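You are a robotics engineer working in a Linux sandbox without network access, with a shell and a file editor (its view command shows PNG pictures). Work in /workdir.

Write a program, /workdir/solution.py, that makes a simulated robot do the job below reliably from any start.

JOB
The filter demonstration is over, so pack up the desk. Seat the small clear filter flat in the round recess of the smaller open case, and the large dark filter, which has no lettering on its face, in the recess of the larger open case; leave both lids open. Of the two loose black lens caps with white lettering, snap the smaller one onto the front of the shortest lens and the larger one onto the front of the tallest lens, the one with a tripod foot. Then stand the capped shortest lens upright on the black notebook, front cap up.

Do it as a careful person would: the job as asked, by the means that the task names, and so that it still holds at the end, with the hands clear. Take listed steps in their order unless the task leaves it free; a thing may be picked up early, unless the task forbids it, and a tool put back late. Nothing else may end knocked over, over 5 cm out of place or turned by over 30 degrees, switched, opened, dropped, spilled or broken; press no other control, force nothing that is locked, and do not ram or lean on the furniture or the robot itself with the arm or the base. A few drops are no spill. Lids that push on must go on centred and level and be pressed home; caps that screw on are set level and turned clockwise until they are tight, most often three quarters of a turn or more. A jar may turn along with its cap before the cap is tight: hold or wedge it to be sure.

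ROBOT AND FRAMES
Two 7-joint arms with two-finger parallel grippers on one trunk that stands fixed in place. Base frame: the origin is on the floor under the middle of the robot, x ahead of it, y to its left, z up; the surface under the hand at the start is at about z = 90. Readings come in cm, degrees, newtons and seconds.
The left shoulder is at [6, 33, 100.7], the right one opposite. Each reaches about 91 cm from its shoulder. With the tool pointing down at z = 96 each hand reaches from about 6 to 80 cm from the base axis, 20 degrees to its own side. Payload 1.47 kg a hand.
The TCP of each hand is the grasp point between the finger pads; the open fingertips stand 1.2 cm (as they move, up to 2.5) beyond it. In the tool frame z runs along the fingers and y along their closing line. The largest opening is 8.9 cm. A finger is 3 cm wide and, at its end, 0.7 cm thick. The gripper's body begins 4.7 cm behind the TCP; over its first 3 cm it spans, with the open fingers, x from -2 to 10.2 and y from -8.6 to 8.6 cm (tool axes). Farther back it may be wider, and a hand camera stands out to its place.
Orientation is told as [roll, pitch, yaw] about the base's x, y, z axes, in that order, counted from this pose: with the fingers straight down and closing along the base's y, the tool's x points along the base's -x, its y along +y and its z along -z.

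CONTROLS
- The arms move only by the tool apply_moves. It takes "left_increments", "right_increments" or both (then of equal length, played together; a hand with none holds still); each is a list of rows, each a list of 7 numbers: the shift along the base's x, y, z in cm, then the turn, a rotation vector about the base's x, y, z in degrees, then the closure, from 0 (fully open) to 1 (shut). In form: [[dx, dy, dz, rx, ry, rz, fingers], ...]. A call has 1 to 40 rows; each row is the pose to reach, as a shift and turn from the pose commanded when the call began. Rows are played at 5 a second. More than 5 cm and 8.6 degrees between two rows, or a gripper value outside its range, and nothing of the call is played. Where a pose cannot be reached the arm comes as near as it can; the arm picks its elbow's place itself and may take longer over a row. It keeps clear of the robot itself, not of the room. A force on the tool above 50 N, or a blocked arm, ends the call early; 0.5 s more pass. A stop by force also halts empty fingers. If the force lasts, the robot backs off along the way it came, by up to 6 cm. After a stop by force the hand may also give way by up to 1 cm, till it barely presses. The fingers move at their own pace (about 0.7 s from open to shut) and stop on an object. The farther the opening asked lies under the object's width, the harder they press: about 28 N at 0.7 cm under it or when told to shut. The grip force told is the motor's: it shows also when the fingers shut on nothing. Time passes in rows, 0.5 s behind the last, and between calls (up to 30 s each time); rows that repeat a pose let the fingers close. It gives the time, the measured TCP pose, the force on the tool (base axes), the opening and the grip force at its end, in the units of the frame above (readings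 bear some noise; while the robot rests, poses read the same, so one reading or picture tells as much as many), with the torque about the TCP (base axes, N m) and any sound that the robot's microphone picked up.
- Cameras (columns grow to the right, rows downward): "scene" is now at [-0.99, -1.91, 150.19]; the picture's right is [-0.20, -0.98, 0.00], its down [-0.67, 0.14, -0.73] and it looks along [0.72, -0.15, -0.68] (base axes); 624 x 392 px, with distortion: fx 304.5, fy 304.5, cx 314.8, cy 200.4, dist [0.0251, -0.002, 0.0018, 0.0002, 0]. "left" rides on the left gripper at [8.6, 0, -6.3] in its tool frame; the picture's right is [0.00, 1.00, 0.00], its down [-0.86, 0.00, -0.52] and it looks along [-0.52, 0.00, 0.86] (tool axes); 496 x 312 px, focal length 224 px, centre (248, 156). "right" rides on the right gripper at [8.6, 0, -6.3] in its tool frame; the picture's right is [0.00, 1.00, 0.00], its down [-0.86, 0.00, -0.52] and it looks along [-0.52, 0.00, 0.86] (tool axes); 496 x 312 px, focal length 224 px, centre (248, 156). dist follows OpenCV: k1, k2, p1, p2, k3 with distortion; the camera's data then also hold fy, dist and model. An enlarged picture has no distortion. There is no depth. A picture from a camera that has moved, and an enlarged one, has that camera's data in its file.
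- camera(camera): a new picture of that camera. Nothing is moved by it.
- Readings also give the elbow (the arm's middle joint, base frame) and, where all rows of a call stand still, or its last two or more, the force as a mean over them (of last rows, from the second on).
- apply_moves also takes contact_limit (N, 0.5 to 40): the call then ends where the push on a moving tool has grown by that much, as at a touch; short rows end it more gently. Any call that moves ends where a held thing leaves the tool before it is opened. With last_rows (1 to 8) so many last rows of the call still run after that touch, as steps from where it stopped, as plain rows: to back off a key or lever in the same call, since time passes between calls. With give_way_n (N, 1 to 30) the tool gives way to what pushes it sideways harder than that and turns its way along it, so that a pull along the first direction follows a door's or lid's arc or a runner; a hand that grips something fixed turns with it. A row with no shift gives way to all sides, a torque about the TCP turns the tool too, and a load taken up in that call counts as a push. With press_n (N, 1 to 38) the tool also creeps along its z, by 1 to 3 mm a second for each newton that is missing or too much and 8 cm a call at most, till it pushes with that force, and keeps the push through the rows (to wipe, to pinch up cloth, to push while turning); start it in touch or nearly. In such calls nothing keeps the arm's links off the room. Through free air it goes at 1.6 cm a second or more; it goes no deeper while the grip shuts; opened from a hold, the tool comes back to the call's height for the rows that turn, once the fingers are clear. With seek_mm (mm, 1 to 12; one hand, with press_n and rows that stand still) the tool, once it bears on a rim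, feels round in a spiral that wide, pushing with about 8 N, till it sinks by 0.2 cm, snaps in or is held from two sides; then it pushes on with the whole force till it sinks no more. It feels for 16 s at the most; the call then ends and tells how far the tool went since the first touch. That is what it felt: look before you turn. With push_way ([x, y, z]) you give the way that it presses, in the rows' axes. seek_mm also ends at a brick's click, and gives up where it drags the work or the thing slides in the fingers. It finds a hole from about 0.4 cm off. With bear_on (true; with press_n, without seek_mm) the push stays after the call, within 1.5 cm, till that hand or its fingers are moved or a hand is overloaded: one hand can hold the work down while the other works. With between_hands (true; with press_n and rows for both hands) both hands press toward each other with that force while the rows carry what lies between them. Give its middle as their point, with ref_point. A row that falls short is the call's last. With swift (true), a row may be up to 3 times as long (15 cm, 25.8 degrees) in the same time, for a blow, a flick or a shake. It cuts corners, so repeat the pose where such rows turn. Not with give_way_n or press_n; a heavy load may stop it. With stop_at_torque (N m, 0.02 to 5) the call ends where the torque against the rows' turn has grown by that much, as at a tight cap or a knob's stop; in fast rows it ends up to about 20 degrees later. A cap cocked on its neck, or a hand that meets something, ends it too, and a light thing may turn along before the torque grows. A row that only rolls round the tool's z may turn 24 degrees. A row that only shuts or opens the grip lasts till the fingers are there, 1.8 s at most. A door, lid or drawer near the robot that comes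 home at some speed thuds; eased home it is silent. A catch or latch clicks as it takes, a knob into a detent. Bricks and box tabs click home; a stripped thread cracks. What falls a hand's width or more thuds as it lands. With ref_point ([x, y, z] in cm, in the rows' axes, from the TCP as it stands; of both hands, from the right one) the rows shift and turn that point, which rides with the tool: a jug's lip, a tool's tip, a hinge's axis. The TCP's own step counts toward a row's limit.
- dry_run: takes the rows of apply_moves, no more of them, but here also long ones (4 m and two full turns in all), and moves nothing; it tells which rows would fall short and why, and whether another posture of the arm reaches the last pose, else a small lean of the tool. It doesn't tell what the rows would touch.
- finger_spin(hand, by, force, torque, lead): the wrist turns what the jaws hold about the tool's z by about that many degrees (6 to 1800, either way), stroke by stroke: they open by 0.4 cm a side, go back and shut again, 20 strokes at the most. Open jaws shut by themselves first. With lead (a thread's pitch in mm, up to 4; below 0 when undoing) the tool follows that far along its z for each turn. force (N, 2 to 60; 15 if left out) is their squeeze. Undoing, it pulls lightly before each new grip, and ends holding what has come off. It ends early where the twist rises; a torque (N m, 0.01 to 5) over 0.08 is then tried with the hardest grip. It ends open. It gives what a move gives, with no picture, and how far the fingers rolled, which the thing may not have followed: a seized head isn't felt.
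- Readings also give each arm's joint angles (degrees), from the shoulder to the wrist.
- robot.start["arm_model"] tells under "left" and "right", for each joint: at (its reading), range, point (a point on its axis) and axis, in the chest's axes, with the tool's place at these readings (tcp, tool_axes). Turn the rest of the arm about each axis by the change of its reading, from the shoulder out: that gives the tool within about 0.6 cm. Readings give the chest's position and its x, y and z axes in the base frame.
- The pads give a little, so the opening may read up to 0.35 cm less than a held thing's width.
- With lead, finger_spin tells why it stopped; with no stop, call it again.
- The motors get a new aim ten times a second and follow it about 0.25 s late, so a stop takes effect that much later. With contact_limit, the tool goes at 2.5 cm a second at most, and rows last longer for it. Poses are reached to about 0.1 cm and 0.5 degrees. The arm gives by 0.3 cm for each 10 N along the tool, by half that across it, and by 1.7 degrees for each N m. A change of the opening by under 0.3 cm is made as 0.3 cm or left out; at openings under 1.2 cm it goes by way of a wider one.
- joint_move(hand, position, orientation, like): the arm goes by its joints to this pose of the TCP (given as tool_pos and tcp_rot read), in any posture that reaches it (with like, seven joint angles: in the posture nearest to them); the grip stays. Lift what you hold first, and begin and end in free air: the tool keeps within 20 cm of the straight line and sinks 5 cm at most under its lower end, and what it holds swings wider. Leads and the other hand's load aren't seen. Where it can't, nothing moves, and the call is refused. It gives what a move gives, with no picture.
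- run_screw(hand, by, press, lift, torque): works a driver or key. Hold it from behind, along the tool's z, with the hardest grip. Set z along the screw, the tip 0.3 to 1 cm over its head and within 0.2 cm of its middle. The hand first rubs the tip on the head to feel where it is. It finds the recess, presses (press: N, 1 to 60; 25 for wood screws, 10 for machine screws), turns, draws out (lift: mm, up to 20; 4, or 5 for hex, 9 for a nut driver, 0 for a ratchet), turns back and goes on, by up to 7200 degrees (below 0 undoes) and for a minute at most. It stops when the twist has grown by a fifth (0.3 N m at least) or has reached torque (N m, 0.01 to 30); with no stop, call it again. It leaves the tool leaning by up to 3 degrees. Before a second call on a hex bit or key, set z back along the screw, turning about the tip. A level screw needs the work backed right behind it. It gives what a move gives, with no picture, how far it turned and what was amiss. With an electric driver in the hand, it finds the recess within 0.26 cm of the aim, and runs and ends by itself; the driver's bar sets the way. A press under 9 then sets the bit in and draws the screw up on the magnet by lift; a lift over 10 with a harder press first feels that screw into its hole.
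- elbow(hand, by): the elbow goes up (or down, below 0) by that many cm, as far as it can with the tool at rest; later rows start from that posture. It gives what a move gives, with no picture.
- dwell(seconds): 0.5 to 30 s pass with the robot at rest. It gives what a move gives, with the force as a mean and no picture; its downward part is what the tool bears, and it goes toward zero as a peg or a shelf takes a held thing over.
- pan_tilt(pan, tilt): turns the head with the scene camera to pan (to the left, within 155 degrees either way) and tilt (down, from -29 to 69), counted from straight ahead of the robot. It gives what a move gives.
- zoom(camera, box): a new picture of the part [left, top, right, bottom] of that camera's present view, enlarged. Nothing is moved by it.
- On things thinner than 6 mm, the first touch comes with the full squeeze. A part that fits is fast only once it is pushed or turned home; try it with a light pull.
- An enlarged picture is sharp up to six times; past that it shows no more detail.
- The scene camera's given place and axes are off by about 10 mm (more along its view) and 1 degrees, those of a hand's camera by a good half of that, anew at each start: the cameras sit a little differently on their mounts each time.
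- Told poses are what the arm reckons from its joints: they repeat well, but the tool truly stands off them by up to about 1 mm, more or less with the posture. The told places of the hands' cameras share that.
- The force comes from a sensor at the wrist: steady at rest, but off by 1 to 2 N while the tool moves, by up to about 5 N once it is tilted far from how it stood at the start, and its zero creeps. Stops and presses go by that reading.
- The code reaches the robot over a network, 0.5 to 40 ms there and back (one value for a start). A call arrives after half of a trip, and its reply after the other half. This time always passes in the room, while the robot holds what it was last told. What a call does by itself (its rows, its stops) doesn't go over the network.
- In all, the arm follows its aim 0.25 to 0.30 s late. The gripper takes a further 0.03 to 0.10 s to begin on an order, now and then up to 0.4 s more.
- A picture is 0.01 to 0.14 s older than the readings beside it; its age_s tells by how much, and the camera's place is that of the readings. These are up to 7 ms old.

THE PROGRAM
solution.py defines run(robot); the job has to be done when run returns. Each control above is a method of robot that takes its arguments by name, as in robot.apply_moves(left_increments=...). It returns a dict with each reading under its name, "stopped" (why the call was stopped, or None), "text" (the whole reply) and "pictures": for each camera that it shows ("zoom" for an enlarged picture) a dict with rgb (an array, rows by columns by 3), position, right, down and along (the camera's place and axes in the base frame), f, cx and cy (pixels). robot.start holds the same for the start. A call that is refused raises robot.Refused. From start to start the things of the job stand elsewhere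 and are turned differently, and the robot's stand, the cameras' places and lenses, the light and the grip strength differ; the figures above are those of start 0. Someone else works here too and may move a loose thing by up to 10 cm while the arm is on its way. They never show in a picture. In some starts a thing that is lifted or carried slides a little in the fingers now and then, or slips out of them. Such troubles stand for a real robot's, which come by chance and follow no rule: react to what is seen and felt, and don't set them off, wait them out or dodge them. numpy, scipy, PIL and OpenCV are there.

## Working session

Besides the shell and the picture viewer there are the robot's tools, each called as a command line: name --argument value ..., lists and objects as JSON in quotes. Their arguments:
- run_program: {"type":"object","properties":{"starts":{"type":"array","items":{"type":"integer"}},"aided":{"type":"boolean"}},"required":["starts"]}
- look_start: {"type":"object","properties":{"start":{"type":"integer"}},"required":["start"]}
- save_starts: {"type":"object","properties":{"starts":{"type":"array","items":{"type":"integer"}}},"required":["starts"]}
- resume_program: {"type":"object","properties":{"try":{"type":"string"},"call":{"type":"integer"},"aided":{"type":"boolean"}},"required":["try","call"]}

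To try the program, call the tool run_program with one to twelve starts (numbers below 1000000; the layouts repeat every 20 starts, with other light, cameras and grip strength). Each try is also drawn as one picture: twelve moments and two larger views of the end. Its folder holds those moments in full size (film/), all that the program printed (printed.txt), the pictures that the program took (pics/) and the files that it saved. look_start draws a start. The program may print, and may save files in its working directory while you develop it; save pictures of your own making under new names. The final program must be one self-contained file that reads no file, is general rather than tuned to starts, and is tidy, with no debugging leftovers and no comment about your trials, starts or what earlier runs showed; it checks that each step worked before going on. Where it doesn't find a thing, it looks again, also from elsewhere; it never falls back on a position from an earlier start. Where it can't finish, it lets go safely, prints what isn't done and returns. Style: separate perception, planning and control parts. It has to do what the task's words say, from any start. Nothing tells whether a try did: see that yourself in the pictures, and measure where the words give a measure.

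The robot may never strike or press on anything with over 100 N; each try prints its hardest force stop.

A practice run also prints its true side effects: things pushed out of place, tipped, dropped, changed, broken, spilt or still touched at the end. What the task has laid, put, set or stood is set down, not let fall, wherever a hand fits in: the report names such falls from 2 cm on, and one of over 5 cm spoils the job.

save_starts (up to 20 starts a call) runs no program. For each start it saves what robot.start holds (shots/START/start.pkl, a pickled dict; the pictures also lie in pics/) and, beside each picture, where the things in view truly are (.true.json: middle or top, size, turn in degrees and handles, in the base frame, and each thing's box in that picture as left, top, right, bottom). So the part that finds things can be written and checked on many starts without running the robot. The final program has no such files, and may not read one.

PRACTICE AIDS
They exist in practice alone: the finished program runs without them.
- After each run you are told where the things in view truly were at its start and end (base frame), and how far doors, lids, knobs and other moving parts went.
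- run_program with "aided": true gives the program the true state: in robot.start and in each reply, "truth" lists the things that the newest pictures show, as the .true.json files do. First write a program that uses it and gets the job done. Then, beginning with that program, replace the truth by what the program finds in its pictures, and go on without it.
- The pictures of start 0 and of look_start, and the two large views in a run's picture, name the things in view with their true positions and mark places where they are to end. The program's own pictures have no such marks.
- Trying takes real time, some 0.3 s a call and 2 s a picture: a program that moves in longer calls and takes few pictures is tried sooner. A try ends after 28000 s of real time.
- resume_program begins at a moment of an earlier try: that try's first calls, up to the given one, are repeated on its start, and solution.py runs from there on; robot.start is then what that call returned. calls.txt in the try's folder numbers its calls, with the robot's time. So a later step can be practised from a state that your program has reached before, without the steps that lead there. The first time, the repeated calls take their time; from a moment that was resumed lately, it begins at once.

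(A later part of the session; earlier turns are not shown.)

View /workdir/view/a.png

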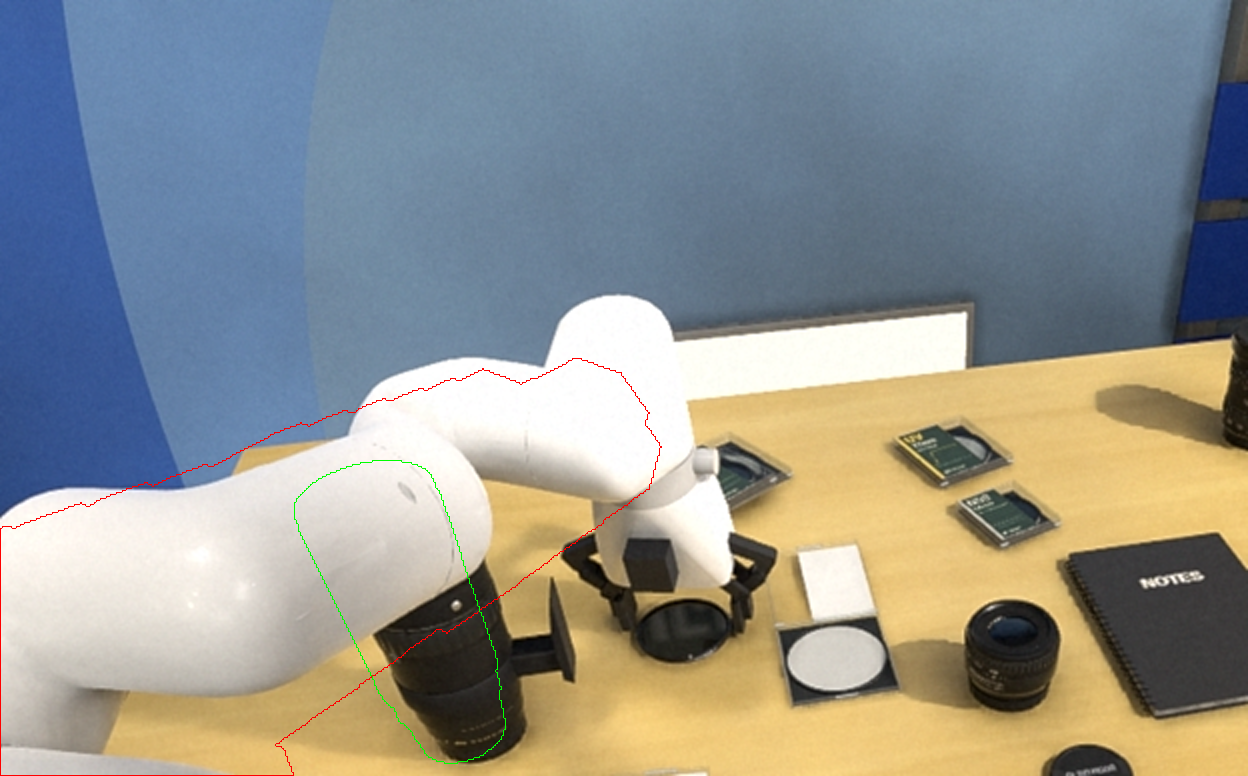

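```bash
cd /workdir && ls && wc -l src/*.py && cat src/c_plan.py
```

```text
dev
pics
runs
shots
solution.py
src
start0
view
   108 src/a_head.py
   213 src/b1_views.py
   546 src/b2_things.py
   470 src/c_plan.py
   184 src/d_control.py
   507 src/e_hand.py
   261 src/f_job.py
  2289 total
# ======================================================================================
# Planning
# ======================================================================================

@dataclass(frozen=True)
class Obstacle:
    """An upright prism over a rectangle with rounded corners (a cylinder where half is zero)."""
    at: np.ndarray
    top: float
    radius: float = 0.0
    half: tuple = (0.0, 0.0)
    yaw: float = 0.0
    margin: float = 0.0

    def plan_distance(self, points):
        local = (points[..., :2] - self.at[:2]) @ about(UP, self.yaw)[:2, :2]
        beyond = np.abs(local) - self.half
        return np.linalg.norm(np.maximum(beyond, 0), axis=-1) + np.minimum(beyond.max(-1), 0) - self.radius

    def distance(self, points):
        side, above = self.plan_distance(points), points[..., 2] - self.top
        outside = np.hypot(np.maximum(side, 0), np.maximum(above, 0))
        return outside + np.minimum(np.maximum(side, above), 0) - self.margin


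def obstacles_of(thing):
    """Prisms around a thing, grown by the doubt about its place.  A tripod foot not yet seen may be on any side."""
    (a, b), base = thing.half, thing.at[2] - thing.rest_height

    def prism(x, y, top, radius=0.0, half=(0.0, 0.0)):
        middle = thing.offset(x, y)
        slope = norm(thing.up[:2]) * (radius + max(half)) - (middle - thing.at) @ thing.up
        return Obstacle(middle, base + top + slope, radius + thing.doubt, half, thing.yaw)

    if thing.kind == "case":
        return [prism(0, 0, 0.7, half=(a, b)), prism(1.5 * a, 0, 1.15, half=(a / 2 + 0.15, b)),
                prism(2.5 * a, 0, 1.5, half=(a / 2, b))]
    if thing.kind == "book":
        return [prism(0, 0, thing.shape.height, half=(a, b))]
    prisms = [prism(0, 0, thing.shape.height + CAP_HEIGHT * (thing.kind == "lens"), thing.shape.radius)]
    if thing.shape is TALL_LENS and thing.foot_votes.max() < FOOT_KNOWN:
        prisms += [prism(0, 0, 14.1, 8.0)]
    elif thing.shape is TALL_LENS:
        prisms += [prism(5.6, 0, 8.2, 0.2, (2.1, 1.1)), prism(7.4, 0, 14.1, 0.2, (0.3, 1.8)), prism(0, 4.6, 8.0, 0.9)]
    return prisms


def footprint(thing):
    """Points that cover what a thing takes up on the desk."""
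    if thing.kind not in ("case", "book"):
        return thing.at + thing.shape.radius * heading_ring(24)
    a, b = thing.half
    return thing.box(np.linspace(-a, 3 * a if thing.kind == "case" else a, 21), np.linspace(-b, b, 9), [0])


def clearance(balls, obstacles):
    """The least gap between balls (rows of x, y, z, radius) and obstacles."""
    return min((float((o.distance(balls[:, :3]) - balls[:, 3]).min()) for o in obstacles), default=99.0)


def finger_balls(gap):
    """The fingers and their links as balls in the tool frame."""
    tip, balls = tip_reach(gap), []
    for side in (-1, 1):
        pad = gap / 2
        for x in (-1.2, -0.4, 0.4, 1.2):
            balls.append((x, side * (pad + 0.35), tip - 0.35, 0.4))
        for x in (-0.85, 0.0, 0.85):
            balls += [(x, side * (pad + 0.7), tip - back, 0.75) for back in (1.6, 2.6, 3.6)]
        for x in (-0.5, 0.5):
            balls += [(x, side * (pad + 1.2), tip - 4.5, 1.0), (x, side * (pad + 2.4), tip - 6.1, 1.1)]
        balls += [(0.0, side * min(7.7, pad + 3.8), tip - 7.6, 1.1), (0.0, side * 6.0, -7.7, 1.1)]
    return np.array(balls)


def fingertips(pose, gap):
    """The corners of the fingertips."""
    return pose.at + np.array(list(product((-1.5, 1.5), (-gap / 2, gap / 2), [tip_reach(gap)]))) @ pose.axes.T


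PALM_BALLS = np.array(
    [(x, y, -5.4, 0.9) for x in (-1.2, 0.5, 2.2) for y in (-4.3, -2.2, 0, 2.2, 4.3)]
    + [(x, y, z, 1.3) for z, xs in ((-7.5, (-1.3, 2.1)), (-10, (-1.8, 2.3)), (-12.5, (-2.2, 2.5)))
       for x in xs for y in (-3.9, -2, 0, 2, 3.9)]
    + [(-4.5, y, z, 1.3) for y in (-2, 0, 2) for z in (-9.1, -11)]
    + [(9.3, 0, -7.8, 2.2), (7.0, 0, -10.3, 0.9), (5.0, 0, -11.5, 0.9), (0, 4.6, -16.3, 1.2)]
    + [(0, 0, z, 3.9) for z in (-13, -15.5, -18, -21, -24.5)])


def hand_balls(pose, gap, extra=()):
    local = np.vstack([finger_balls(gap), PALM_BALLS, np.reshape(extra, (-1, 4))])
    return np.column_stack([pose.at + local[:, :3] @ pose.axes.T, local[:, 3]])


@dataclass(frozen=True)
class Grip:
    """Where a thing sits in the hand: the middle of its underside and its up, both in the tool frame."""
    at: np.ndarray
    up: np.ndarray
    tips: float
    lean: float

    @classmethod
    def planned(cls, gap, tips, lean=0.0):
        """The fingers lean about their closing line, and their lowest corner is so high above the underside."""
        up = np.array([np.sin(np.radians(lean)), 0, -np.cos(np.radians(lean))])
        contact = np.array([-np.clip(lean / 10, -0.9, 0.9), 0, tip_reach(gap)])
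        corner = np.array([-1.5 * np.sign(lean), 0, tip_reach(gap)])
        return cls(contact + ((corner - contact) @ up - tips) * up, up, tips, lean)

    def taken(self, pose, at, up):
        """The grip on a thing at a given place; the fingers centre it between them."""
        return replace(self, at=(at - pose.at) @ pose.axes * [1, 0, 1], up=up @ pose.axes)

    def thing_at(self, pose):
        return pose.at + pose.axes @ self.at, pose.axes @ self.up

    def tool_pose(self, at, up, yaw):
        """The tool pose with a given yaw that brings the thing to a place."""
        pose = Pose(at, yaw, up)
        for _ in range(6):
            pose = replace(pose, up=unit(pose.up + up - pose.axes @ self.up))
        return pose.shifted(-pose.axes @ self.at)

    def balls(self, shape):
        """The held thing as balls in the tool frame."""
        across = np.cross([0, 1, 0], self.up)
        disc = heading_ring(20) @ [across, np.cross(self.up, across), self.up]
        return np.array([(*(self.at + z * self.up + (shape.radius - 0.3) * spoke), 0.4)
                         for z in np.arange(0.4, shape.height, 1.5) for spoke in disc])


class Kinematics:
    """One arm's joints, and the posture that it takes by itself along a row of tool poses."""
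    LEAST_ELBOW = 33.0
    JOINT_MARGIN = 4.0

    def __init__(self, model, chest, chest_axes):
        self.chest, self.chest_axes = np.array(chest, float), np.array(chest_axes, float).T
        self.zero = np.array(model["at"], float)
        self.points = np.array(model["point"], float)
        self.axes = np.array([unit(a) for a in model["axis"]])
        self.tcp, self.tool_axes = np.array(model["tcp"], float), np.array(model["tool_axes"], float).T
        self.limits = np.array(model["range"], float) + [self.JOINT_MARGIN, -self.JOINT_MARGIN]
        self.limits[3, 0] = self.LEAST_ELBOW
        self.shoulder = self.chest + self.chest_axes @ self.points[0]
        self.sense = float(np.sign(self.axes[0, 2]))

    def forward(self, joints):
        turn, shift = self.chest_axes, self.chest
        points, axes = np.empty((7, 3)), np.empty((7, 3))
        for i in range(7):
            points[i], axes[i] = turn @ self.points[i] + shift, turn @ self.axes[i]
            turn = turn @ about(self.axes[i], joints[i] - self.zero[i])
            shift = points[i] - turn @ self.points[i]
        return points, axes, turn @ self.tcp + shift, turn @ self.tool_axes

    def solve(self, joints, pose, rounds=12):
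        """The joint angles for a pose that are reached with the least change, or None.

        A joint that is already beyond its limit may stay there, but go no farther."""
        joints, goal = np.array(joints, float), pose.axes
        low, high = np.minimum(self.limits[:, 0], joints), np.maximum(self.limits[:, 1], joints)
        for _ in range(rounds):
            points, axes, tcp, tool = self.forward(joints)
            error = np.r_[(pose.at - tcp) / 30, np.cross(tool.T, goal.T).sum(0) / 2]
            if np.abs(error).max() < 1e-3:
                return joints if (joints >= low).all() and (joints <= high).all() else None
            jacobian = np.vstack([np.cross(axes, tcp - points).T / 30, axes.T])
            change = jacobian.T @ np.linalg.solve(jacobian @ jacobian.T + 1e-4 * np.eye(6), error)
            joints += np.degrees(change) * min(1.0, 0.3 / np.abs(change).max())
            if joints[3] < low[3] - 15:
                break
        return None

    def plain_yaw(self, at):
        """The yaw at which the last joint stands in the middle of its range."""
        return bearing(at - self.shoulder) + 180.0

    def elbow_up(self, pose):
        """The posture for a pose with the arm in an upright plane, or None."""
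        azimuth, spin = bearing(pose.at - self.shoulder), pose.yaw - self.plain_yaw(pose.at)
        guess = np.clip([self.sense * azimuth, 0, 0, 100, 0, 80, -self.sense * spin], *self.limits.T)
        return self.solve(guess, pose, rounds=40) if abs(spin) < 180 else None

    def pose_of(self, at, axes, joints):
        up = -axes[:, 2]
        yaw = bearing(leaning(up).T @ -axes[:, 0])
        about_yaw = self.plain_yaw(at) - self.sense * joints[6]
        return Pose(np.array(at, float), about_yaw + wrapped(yaw - about_yaw), up)

    def link_balls(self, joints):
        """Wrist, forearm and upper arm as balls in the base frame."""
        points, axes, _, tool = self.forward(joints)
        elbow, wrist, flange = points[3], points[5], points[6]
        root = wrist + axes[4] * ((elbow - wrist) @ axes[4])
        neck = flange - 7.0 * tool[:, 2]
        balls = [(*(neck + s * (wrist - neck)), 4.2) for s in (0.33, 0.66)]
        for s in np.linspace(0, 1, 12):
            across = axes[5] if s < 0.5 else axes[3]
            balls += [(*(wrist + s * (root - wrist) + y * across), 4.3 + s) for y in (-3.5, 0, 3.5)]
        balls += [(*(self.shoulder + s * (elbow - self.shoulder)), 8.0) for s in (0.3, 0.65, 1.0)]
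        return np.array(balls)

    def room_along(self, joints, poses, gap, obstacles, load=(), enough=-99.0):
        """The least clearance along poses and the last posture; (-99, None) where they are out of reach."""
        room = 99.0
        column = [Obstacle(self.shoulder, self.shoulder[2] + 6, 8.0)]
        for pose in poses:
            joints = self.solve(joints, pose)
            if joints is None:
                return -99.0, None
            hand = hand_balls(pose, gap, load)
            room = min(room, clearance(np.vstack([hand, self.link_balls(joints)]), obstacles),
                       clearance(hand, column))
            if room < enough:
                return room, None
        return room, joints


HOVER = 3.4
TOUCH_GAP = 2.5
RELEASE = 0.5
MOST_SLIDE = 4.2
GOOD_ACCESS = 3.4
TIP_HEIGHT = {"clear filter": 0.38, "dark filter": 0.38, "cap": 0.4, "lens": 4.45}
PLAY = {"case": 0.1, "lens": 0.2}


def planned_grip(thing, lean=0.0):
    tips = 0.0 if thing.face_down else TIP_HEIGHT[thing.kind] - (lean / 58) ** 2
    return Grip.planned(thing.width, max(tips, 0.08), lean)


def open_gap(thing):
    return min(FULL_GAP, thing.width + 1.4)


def seat_of(host):
    """Where the underside of a thing belongs on its host, and which way is up there."""
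    height = {"case": 0.0, "lens": host.shape.height - CAP_SKIRT, "book": host.shape.height}[host.kind]
    return host.at + height * host.up, host.up


def landing_places(desk, thing):
    """The dark things on which a fallen thing may have come to lie, the nearest first."""
    kinds = {"cap": ("lens", "case"), "lens": ("book",)}.get(thing.kind, ("case",))
    bases = [(obstacles_of(base)[0].plan_distance(thing.fell_from), base) for base in desk.standing(thing)
             if base.kind in kinds and thing.fell_from[2] > base.top[2] - 1]
    return [base for apart, base in sorted(bases, key=lambda pair: pair[0]) if apart < 8]


@dataclass(frozen=True)
class Station:
    """A tool pose at which the fingers work, and how good it is."""
    merit: float
    grip: Grip
    pose: Pose


class Planner:
    """Chooses from where one hand looks, how it takes hold and which way it travels."""
    LEAST_ROOM = 0.7
    TRAVEL_ROOM = 2.0
    DETOUR_ROUNDS = 250

    def __init__(self, kinematics, desk, view_from):
        self.kinematics, self.desk, self.view_from = kinematics, desk, view_from
        self.random = np.random.default_rng(0)

    @property
    def floor(self):
        """The desk with the flat things on it."""
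        return Obstacle(np.zeros(3), self.desk.height + 1.5, 500.0)

    def tall(self, *without):
        return [o for t in self.desk.present(*without) if t.kind == "lens" for o in obstacles_of(t)]

    def low(self, *without):
        return [o for t in self.desk.present(*without) if t.kind != "lens" and not t.host for o in obstacles_of(t)]

    def distance(self, at):
        return norm(flat(at - self.kinematics.shoulder))

    def station(self, grip, at, up, gap, without, yaw=None, turn_cost=0.003, extra=()):
        """The best way to bring a grip to a place (and on by the extra shifts), or None where there is no room.

        The fingers keep off the things that are not left out; they may come down on a lid if need be."""
        tall, low, plain = self.tall(*without), self.low(*without), self.kinematics.plain_yaw(at)
        lids = [o for thing in without if thing.kind == "case" for o in obstacles_of(thing)[1:]]
        yaw, stretch, options = plain if yaw is None else yaw, max(0.0, self.distance(at) - 55) / 30, []
        for spin in range(-160, 161, 10):
            pose = grip.tool_pose(at, up, plain + spin)
            poses = [pose] + [pose.shifted(shift) for shift in extra]
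            balls = np.vstack([hand_balls(p, gap) for p in poses])
            room, beside = clearance(balls, tall), clearance(balls, low)
            if room >= self.LEAST_ROOM and beside >= 0:
                off_lid = np.clip(clearance(balls, lids), -0.2, 0.05)
                merit = min(room, 3.0) - stretch + 2 * min(beside, 0.6) + 4 * off_lid
                options.append((merit - abs(spin) / 400 - turn_cost * abs(pose.yaw - yaw), poses))
        for merit, poses in sorted(options, key=lambda option: -option[0]):
            joints = self.kinematics.elbow_up(poses[0])
            poses = poses + [p.raised(height) for height in (HOVER / 2, HOVER) for p in (poses[-1], poses[0])]
            if joints is not None and self.kinematics.room_along(joints, poses, gap, tall)[0] >= self.LEAST_ROOM:
                return Station(merit, grip, poses[0])
        return None

    def pick_station(self, thing, lean, yaw=None, turn_cost=0.003):
        return self.station(planned_grip(thing, lean), thing.at, thing.up, open_gap(thing), [thing], yaw, turn_cost)

    def put_station(self, thing, grip, host, yaw=None):
        """A lens is held by a ring that turns, so it is best not turned on the way."""
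        at, up = seat_of(host)
        inward = unit(flat(self.kinematics.shoulder - at))
        stations = (self.station(grip, at + nearer * inward, up, thing.width + RELEASE, [thing, host], yaw,
                                 0.1 if thing.kind == "lens" else 0.003)
                    for nearer in ((0, 1.5, 3) if host.kind == "book" else (0,)))
        return next(filter(None, stations), None)

    def transfer(self, thing, host, lean):
        """The station for picking up a thing that lets it be put on its host, with the merit of both, or None."""
        pick = self.pick_station(thing, lean)
        put = pick and self.put_station(thing, pick.grip, host, pick.pose.yaw)
        if put and thing.kind == "lens":
            pick = self.pick_station(thing, lean, put.pose.yaw, 0.1)
        return put and replace(pick, merit=min(pick.merit, put.merit))

    def viewpoints(self, thing, yaw, gap, load=(), heights=(7, 11, 17, 25), margin=1.5):
        """Tool poses from which the camera has a thing in plain view; those near a yaw and a height come first."""
        plain, tall = self.kinematics.plain_yaw(thing.top), self.tall()
        outline = thing.top + (thing.shape.radius + margin) * heading_ring(16)
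        yaw = plain + np.clip(yaw - plain, -160, 160)
        options = [(abs(turn) / 25 + rank + abs(x + 2) / 6 + abs(y) / 5 + lean / 8, yaw + turn, height, x, y, lean)
                   for turn in range(-320, 321, 20) if abs(yaw + turn - plain) <= 160
                   for rank, height in enumerate(heights) for x in (-2, -7, 4) for y in (0, -6, 6)
                   for lean in ((0,) if len(load) else (0, 20))]
        for _, yaw, height, x, y, lean in sorted(options):
            up = self.leaning_out(thing.top, lean)
            pose = Pose(thing.top + height * up, yaw, up)
            pose = pose.shifted(pose.axes @ [x, y, 0])
            balls, view = hand_balls(pose, gap, load), self.view_from(pose)
            if clearance(balls, tall) < self.TRAVEL_ROOM or not view.shows(outline):
                continue
            rays = view.at + np.linspace(0.15, 0.97, 16)[:, None, None] * (outline - view.at)
            hidden = (np.linalg.norm(rays[..., None, :] - balls[:, :3], axis=-1) < balls[:, 3] + 0.1).any(-1)
            hidden |= np.any([o.distance(rays) < 0 for o in self.tall(thing)], axis=0)
            if hidden.any(0).mean() < 0.3 and self.kinematics.elbow_up(pose) is not None:
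                yield pose

    def leaning_out(self, at, lean):
        return unit(UP - np.tan(np.radians(lean)) * unit(flat(at - self.kinematics.shoulder)))

    def high_pose(self, at, height=34.0, lean=0.0, farthest=45.0):
        """A pose well above everything, in the direction of a place; leaning out, the camera looks straight down."""
        shoulder = self.kinematics.shoulder
        out = unit(flat(at - shoulder))
        at = flat(shoulder) + out * np.clip(self.distance(at) - 5, 27, farthest) + (self.desk.height + height) * UP
        return Pose(at, self.kinematics.plain_yaw(at), self.leaning_out(at, lean))

    def within_reach(self, pose):
        inward = unit(flat(self.kinematics.shoulder - pose.at))
        drawn_in = (pose.shifted(step * inward) for step in range(0, 30, 3))
        return next((p for p in drawn_in if self.kinematics.elbow_up(p) is not None), pose)

    def plain_routes(self, start, goal, loaded):
        """Up, across and down.  What is carried stays low, an empty hand goes high."""
        short = norm(flat(goal.at - start.at)) < 10
        level = max(start.at[2], goal.at[2], self.desk.height + (0 if loaded or short else 11.0))
        for z in [level] if loaded else [level, max(level, self.desk.height + 28)]:
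            yield [self.within_reach(start.at_height(z)), self.within_reach(goal.at_height(z)), goal]

    def detour(self, joints, start, goal, loaded, follow):
        """Grows a tree of short random moves till the goal can be reached from one of them; waypoints or None."""
        tree = [([start], joints)]
        low, high = np.minimum(start.at, goal.at) - [16, 16, 0], np.maximum(start.at, goal.at) + [16, 16, 0]
        for share in np.linspace(0, 1, self.DETOUR_ROUNDS):
            ceiling = high + max(0, self.desk.height + 32 - high[2]) * (share ** 3 if loaded else 1) * UP
            aim = start.towards(goal, self.random.uniform())
            aim = Pose(self.random.uniform(low, ceiling), aim.yaw + self.random.uniform(-50, 50), aim.up)
            apart = [norm(path[-1].at - aim.at) + abs(path[-1].yaw - aim.yaw) / 8 for path, _ in tree]
            path, posture = tree[np.argmin(apart)]
            path = path + [path[-1].towards(aim, min(1, 9 / min(apart)))]
            posture = follow(posture, path[-2:])
            if posture is None:
                continue
            tree.append((path, posture))
            for ending in ([goal], [goal.at_height(max(goal.at[2], path[-1].at[2])), goal]):
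                if follow(posture, path[-1:] + ending) is not None:
                    path = path + ending
                    for k in range(len(path) - 2, 0, -1):
                        if follow(joints, path[:k] + path[k + 1:]) is not None:
                            del path[k]
                    return path[1:]
        return None

    def route(self, joints, start, goal, gap, load=()):
        """Waypoints that keep clear of everything, or come no nearer to it than the two ends are; or None."""
        def follow(posture, path):
            poses = between(path[0], path[1:], 2.0, 8.0)
            if all(clearance(hand_balls(pose, gap, load), obstacles) >= 0 for pose in poses):
                return self.kinematics.room_along(posture, poses, gap, obstacles, load, 0.0)[1]
            return None

        postures = [posture for posture in (joints, self.kinematics.elbow_up(goal)) if posture is not None]
        ends = np.vstack([hand_balls(pose, gap, load) for pose in (start, goal)]
                         + [self.kinematics.link_balls(posture) for posture in postures])
        for room in (self.TRAVEL_ROOM, self.LEAST_ROOM):
            obstacles = [replace(o, margin=min(room, clearance(ends, [o]) - 0.2)) for o in self.tall() + [self.floor]]
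            plain = (way for way in self.plain_routes(start, goal, len(load) > 0)
                     if follow(joints, [start] + way) is not None)
            waypoints = next(plain, None) or self.detour(joints, start, goal, len(load) > 0, follow)
            if waypoints:
                return waypoints
        return None

    def bare_stations(self, grip, gap, near, radius, yaw=None, turn_cost=0.003, shun=()):
        """Stations at places in the last wide picture with nothing but desk around them, the nearest first."""
        known = self.tall() + self.low() + list(shun)
        around = np.vstack([share * radius * heading_ring(16) for share in (0.3, 0.7, 1)])
        for at in sorted(self.desk.search.places(2.0, near, 40.0), key=lambda place: norm(flat(place - near))):
            if 25 < self.distance(at) < 66 and min(o.plan_distance(at) for o in known) > radius \
                    and self.desk.cluttered(at + around).max() < 0.5:
                station = self.station(grip, at, UP, gap, [], yaw, turn_cost)
                if station and station.merit > 3:
                    yield station

    def level_way(self, grip, at, roll):
        """Poses in which the tool turns from upright to level, facing the other arm, and brings a grip to a place."""
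        out = np.array([0.0, np.sign(self.kinematics.shoulder[1]), 0.0])
        return [grip.tool_pose(at + back * out, unit(up), 180 - roll * out[1])
                for back, up in ((16, UP), (16, UP + out), (12, out), (0, out))]

    def slide_station(self, case, shift):
        """The fingertips stand in the recess; they lean where they must."""
        stations = (self.station(Grip.planned(TOUCH_GAP, 0.0, lean), case.at, UP, TOUCH_GAP, [case],
                                 extra=(shift / 2, shift)) for lean in (0, -15, 15, -30, 30))
        return max(filter(None, stations), key=lambda s: s.merit - abs(s.grip.lean) / 15, default=None)


def gaps(thing, others):
    """The gap between a thing's footprint and each other one's; below zero, how far it must go to get clear."""
    ways = heading_ring(180).T
    extent = (footprint(thing) @ ways).max(0)
    return np.array([((footprint(other) @ ways).min(0) - extent).max() for other in others])


def helpful_slides(desk, planners, case, disc):
    """Shifts that give a case more room, to lie flat or for the hand, as (gain, shift), the best first.

    It stays within a few cm of where it was and bumps into nothing."""
    others = desk.standing(case)
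    twin = [other for other in others if other.kind == "case"]
    apart = gaps(case, twin).min(initial=9.0)
    crowded = apart < 3 and not all(map(desk.lies_flat, twin + [case]))

    def worth(moved):
        stations = [planner.put_station(disc, planned_grip(disc), moved) for planner in planners]
        access = max((min(station.merit, GOOD_ACCESS) for station in stations if station), default=-2.0)
        return access + (gaps(moved, twin).min(initial=max(apart, 0) + 2) if crowded else 0.0)

    now, least, options = worth(case), np.minimum(gaps(case, others) - 0.1, 0.4), []
    if now > GOOD_ACCESS - 0.6 and not crowded:
        return []
    for length, way in product((1.5, 3.0, MOST_SLIDE), heading_ring(16)):
        shift = length * way
        path = [replace(case, at=case.at + share * shift) for share in (0.5, 1.0)]
        if norm(case.slid + shift) < MOST_SLIDE + 0.01 and all((gaps(step, others) >= least).all() for step in path) \
                and desk.cluttered(footprint(path[-1])).mean() < 0.1:
            options.append((worth(path[-1]) - now - 0.05 * length, shift))
    return sorted((option for option in options if option[0] > 0.4), key=lambda option: -option[0])
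```

```bash
cd /workdir && cat src/a_head.py src/d_control.py
```

```text
"""Pack up the desk after a filter demonstration.

Seats both filters in their open cases, snaps both front caps on and stands the capped short
lens on the notebook.  Lengths are in cm, angles in degrees, forces in N, all in the base frame.

Parts: geometry, perception (pictures -> poses), planning (poses -> clear paths),
control (paths -> robot calls) and the job, which checks each step before it takes the next.
"""
from dataclasses import dataclass, field, replace
from itertools import islice, product

import cv2
import numpy as np
from scipy.ndimage import gaussian_filter1d, maximum_filter
from scipy.spatial.transform import Rotation

# ======================================================================================
# Geometry
# ======================================================================================

UP = np.array([0.0, 0.0, 1.0])
TOOL_DOWN = np.diag([-1.0, 1.0, -1.0])
FULL_GAP = 8.9


def norm(v):
    return float(np.linalg.norm(v))


def unit(v):
    return np.asarray(v, float) / norm(v)


def heading(degrees):
    return np.array([np.cos(np.radians(degrees)), np.sin(np.radians(degrees)), 0.0])


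def bearing(v):
    return float(np.degrees(np.arctan2(v[1], v[0])))


def wrapped(degrees, period=360.0):
    return (degrees + period / 2) % period - period / 2


def flat(v):
    return np.array([v[0], v[1], 0.0])


def skew(v):
    return np.array([[0, -v[2], v[1]], [v[2], 0, -v[0]], [-v[1], v[0], 0]])


def about(axis, degrees):
    k, a = skew(axis), np.radians(degrees)
    return np.eye(3) + np.sin(a) * k + (1 - np.cos(a)) * k @ k


def leaning(up):
    """The shortest turn that takes the vertical to the direction up."""
    k = skew([-up[1], up[0], 0.0])
    return np.eye(3) + k + k @ k / (1 + up[2])


def tilt_of(up):
    return float(np.degrees(np.arccos(np.clip(up[2], -1, 1))))


def tip_reach(gap):
    """How far the fingertips stand beyond the TCP; their linkage swings on 5.5 cm arms."""
    return float(np.sqrt(5.5 ** 2 - (gap / 2 - 0.9) ** 2) - 2.97)


@dataclass(frozen=True)
class Pose:
    """A tool pose.  The yaw is not wrapped, so it also tells the way round; up is minus the tool's z."""
    at: np.ndarray
    yaw: float
    up: np.ndarray = field(default_factory=UP.copy)

    @property
    def axes(self):
        return leaning(self.up) @ about(UP, self.yaw) @ TOOL_DOWN

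    def raised(self, height):
        return replace(self, at=self.at + height * self.up)

    def shifted(self, by):
        return replace(self, at=self.at + by)

    def at_height(self, z):
        return replace(self, at=np.array([self.at[0], self.at[1], z]))

    def towards(self, other, share):
        return Pose(self.at + share * (other.at - self.at), self.yaw + share * (other.yaw - self.yaw),
                    unit(self.up + share * (other.up - self.up)))


def between(start, waypoints, step=4.0, turn=7.5):
    """Evenly spaced poses from start (left out) through the waypoints."""
    poses = []
    for goal in waypoints:
        swing = abs(goal.yaw - start.yaw) + np.degrees(norm(goal.up - start.up))
        count = int(np.ceil(max(norm(goal.at - start.at) / step, swing / turn, 1e-6)))
        poses += [start.towards(goal, k / count) for k in range(1, count + 1)]
        start = goal
    return poses

# ======================================================================================
# Control
# ======================================================================================

class Trouble(Exception):
    """A step went wrong; the job looks again and repeats it."""


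class Moved(Trouble):
    """A thing is no longer where it was measured."""


class Missed(Trouble):
    """The fingers did not close on the thing they were after."""


class Link:
    """The robot's calls, with the newest readings and the sounds heard since they were last asked for."""

    def __init__(self, robot):
        self.robot, self.reading, self.sounds = robot, dict(robot.start), []

    def call(self, name, **arguments):
        try:
            reply = getattr(self.robot, name)(**arguments)
        except self.robot.Refused as refusal:
            raise Trouble(f"{name} was refused: {refusal}") from None
        self.reading.update(reply)
        if reply.get("heard"):
            self.sounds.append(str(reply["heard"]))
        return reply

    def heard(self):
        sounds, self.sounds = " ".join(self.sounds), []
        return sounds


class Arm:
    """Moves one arm.  Keeps the commanded pose (aim), since rows count from it."""
    ROWS_A_CALL = 20

    def __init__(self, link, side):
        self.link, self.side = link, side
        start = link.reading
        self.kinematics = Kinematics(start["arm_model"][side], start["chest position"], start["chest axes"])
        self.aim, self.opening, self.loaded = self.pose, FULL_GAP, False
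        self.dither = np.random.default_rng(0)

    def read(self, name):
        return np.array(self.link.reading[f"{self.side}_{name}"], float)

    @property
    def joints(self):
        return self.read("joint angles")

    @property
    def gap(self):
        return float(self.read("finger_gap"))

    @property
    def gripping(self):
        return self.gap > self.opening + 0.2

    @property
    def pose(self):
        axes = Rotation.from_euler("xyz", self.read("tcp_rot"), degrees=True).as_matrix() @ TOOL_DOWN
        return self.kinematics.pose_of(self.read("tool_pos"), axes, self.joints)

    def play(self, poses, **options):
        """Runs through poses; tells why it stopped, or None.

        Empty fingertips that lift off what they pressed on may be told to have lost it; then the move goes on."""
        closure = float(np.clip(1 - self.opening / FULL_GAP, 0, 1))
        for first in range(0, len(poses), self.ROWS_A_CALL):
            part, back = poses[first:first + self.ROWS_A_CALL], self.aim.axes.T
            rows = [[*map(float, p.at - self.aim.at),
                     *map(float, Rotation.from_matrix(p.axes @ back).as_rotvec(degrees=True)), closure] for p in part]
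            reply = self.link.call("apply_moves", **{f"{self.side}_increments": rows}, **options)
            self.aim, pose = part[-1], self.pose
            if reply["stopped"] or norm(pose.at - self.aim.at) > 0.2:
                self.aim = pose if norm(pose.up - self.aim.up) > 0.015 or abs(pose.yaw - self.aim.yaw) > 1 \
                    else replace(self.aim, at=pose.at)
            if reply["stopped"] and "left the tool" in reply["stopped"] and not self.loaded:
                reached = int(np.argmin([norm(p.at - pose.at) for p in part]))
                note("lifted off", reached)
                return self.play(poses[first + reached:], **options)
            if reply["stopped"]:
                return reply["stopped"]
        return None

    def move(self, *waypoints, step=4.0, rest=0):
        """Goes through free air, and rests for so many rows at each waypoint."""
        poses = [pose for start, goal in zip((self.aim,) + waypoints, waypoints)
                 for pose in between(start, [goal], step) + [goal] * rest]
        stopped = self.play(poses)
        if not stopped and norm(self.pose.at - poses[-1].at) > 0.2:
            stopped = self.play(between(self.aim, poses[-1:], min(step, 1.0)))
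        if stopped or norm(self.pose.at - poses[-1].at) > 0.5:
            raise Trouble(f"the {self.side} arm did not arrive: {stopped or 'out of reach'}")

    def swing(self, pose, joints):
        """Goes by the joints to a pose in a given posture; tells whether it got there."""
        angles = Rotation.from_matrix(pose.axes @ TOOL_DOWN).as_euler("xyz", degrees=True)
        try:
            self.link.call("joint_move", hand=self.side, position=[*map(float, pose.at)],
                           orientation=[*map(float, angles)], like=[*map(float, joints)])
        except Trouble:
            return False
        self.aim = self.pose
        arrived = norm(self.aim.at - pose.at) < 0.5
        if arrived:
            self.aim = replace(pose, yaw=self.aim.yaw + wrapped(pose.yaw - self.aim.yaw))
        return arrived

    def set_fingers(self, opening):
        self.opening = min(opening, FULL_GAP)
        self.play([self.aim] * 2)
        self.loaded = self.gripping

    def weigh(self):
        """How hard the tool is drawn down at rest, but for the sensor's zero."""
        self.play([self.aim] * 4)
        return -float(self.read("force")[2])

    def touch(self, goal, force=2.0, step=0.1):
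        """Creeps to a pose; tells whether it met something on the way."""
        return bool(self.play(between(self.aim, [goal], step), contact_limit=force))

    def press(self, force, along=np.zeros(3)):
        """Pushes down for a moment, and perhaps moves sideways meanwhile; tells why it stopped, or None."""
        poses = between(self.aim, [self.aim.shifted(along)], 0.35)
        stopped = self.play(poses + poses[-1:] * 4, press_n=force, push_way=[0.0, 0.0, -1.0])
        self.aim = replace(self.aim, at=self.pose.at)
        return stopped

    def settle(self, goal, sideways=0.03, height=0.04):
        """Brings the measured TCP close to the goal.  The joints move in small steps, so the aim is varied."""
        for attempt in range(25):
            error, slack = goal.at - self.pose.at, 1 + attempt / 8
            if norm(error[:2]) <= sideways * slack and abs(error[2]) <= height * slack:
                note("settled", attempt, error.round(2), level=1)
                return
            up = unit(goal.up + flat(self.dither.uniform(-0.005, 0.005, 3)))
            self.play([Pose(goal.at + np.clip(error / 2, -0.05, 0.05), goal.yaw, up)])


class Camera:
    """Takes enlarged pictures; these have no distortion."""

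    def __init__(self, link, name):
        first = link.robot.start["pictures"][name]
        self.link, self.name, self.mount = link, name, Mount(first)
        self.whole = View(first, self.mount)

    def zoom(self, points=None):
        """A picture of the part of the view that holds these points, or of all of it."""
        low, high = np.zeros(2), np.array(self.whole.size, float)
        if points is not None:
            pixels = self.whole.project(points)
            middle, half = (pixels.max(0) + pixels.min(0)) / 2, np.ptp(pixels, axis=0) / 2 + 4
            half = np.minimum(np.clip((half / high).max(), 0.06, 0.5) * high, high / 2)
            middle = np.clip(middle, half, high - half)
            low, high = middle - half, middle + half
        box = [*map(int, np.round(np.r_[low, high]))]
        return View(self.link.call("zoom", camera=self.name, box=box)["pictures"]["zoom"], self.mount)


class HandCamera(Camera):
    def __init__(self, link, arm):
        super().__init__(link, arm.side)
        self.arm, pose = arm, arm.pose
        self.offset, self.turn = (self.whole.told_at - pose.at) @ pose.axes, pose.axes.T @ self.whole.told_axes

    def from_pose(self, pose):
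        """The whole view's geometry with the tool at a pose."""
        self.whole.told_at, self.whole.told_axes = pose.at + pose.axes @ self.offset, pose.axes @ self.turn
        return self.whole

    def zoom(self, points=None):
        pose = self.arm.pose
        self.from_pose(pose)
        view = super().zoom(points)
        view.cover(finger_hulls(pose, self.arm.gap))
        return view
```

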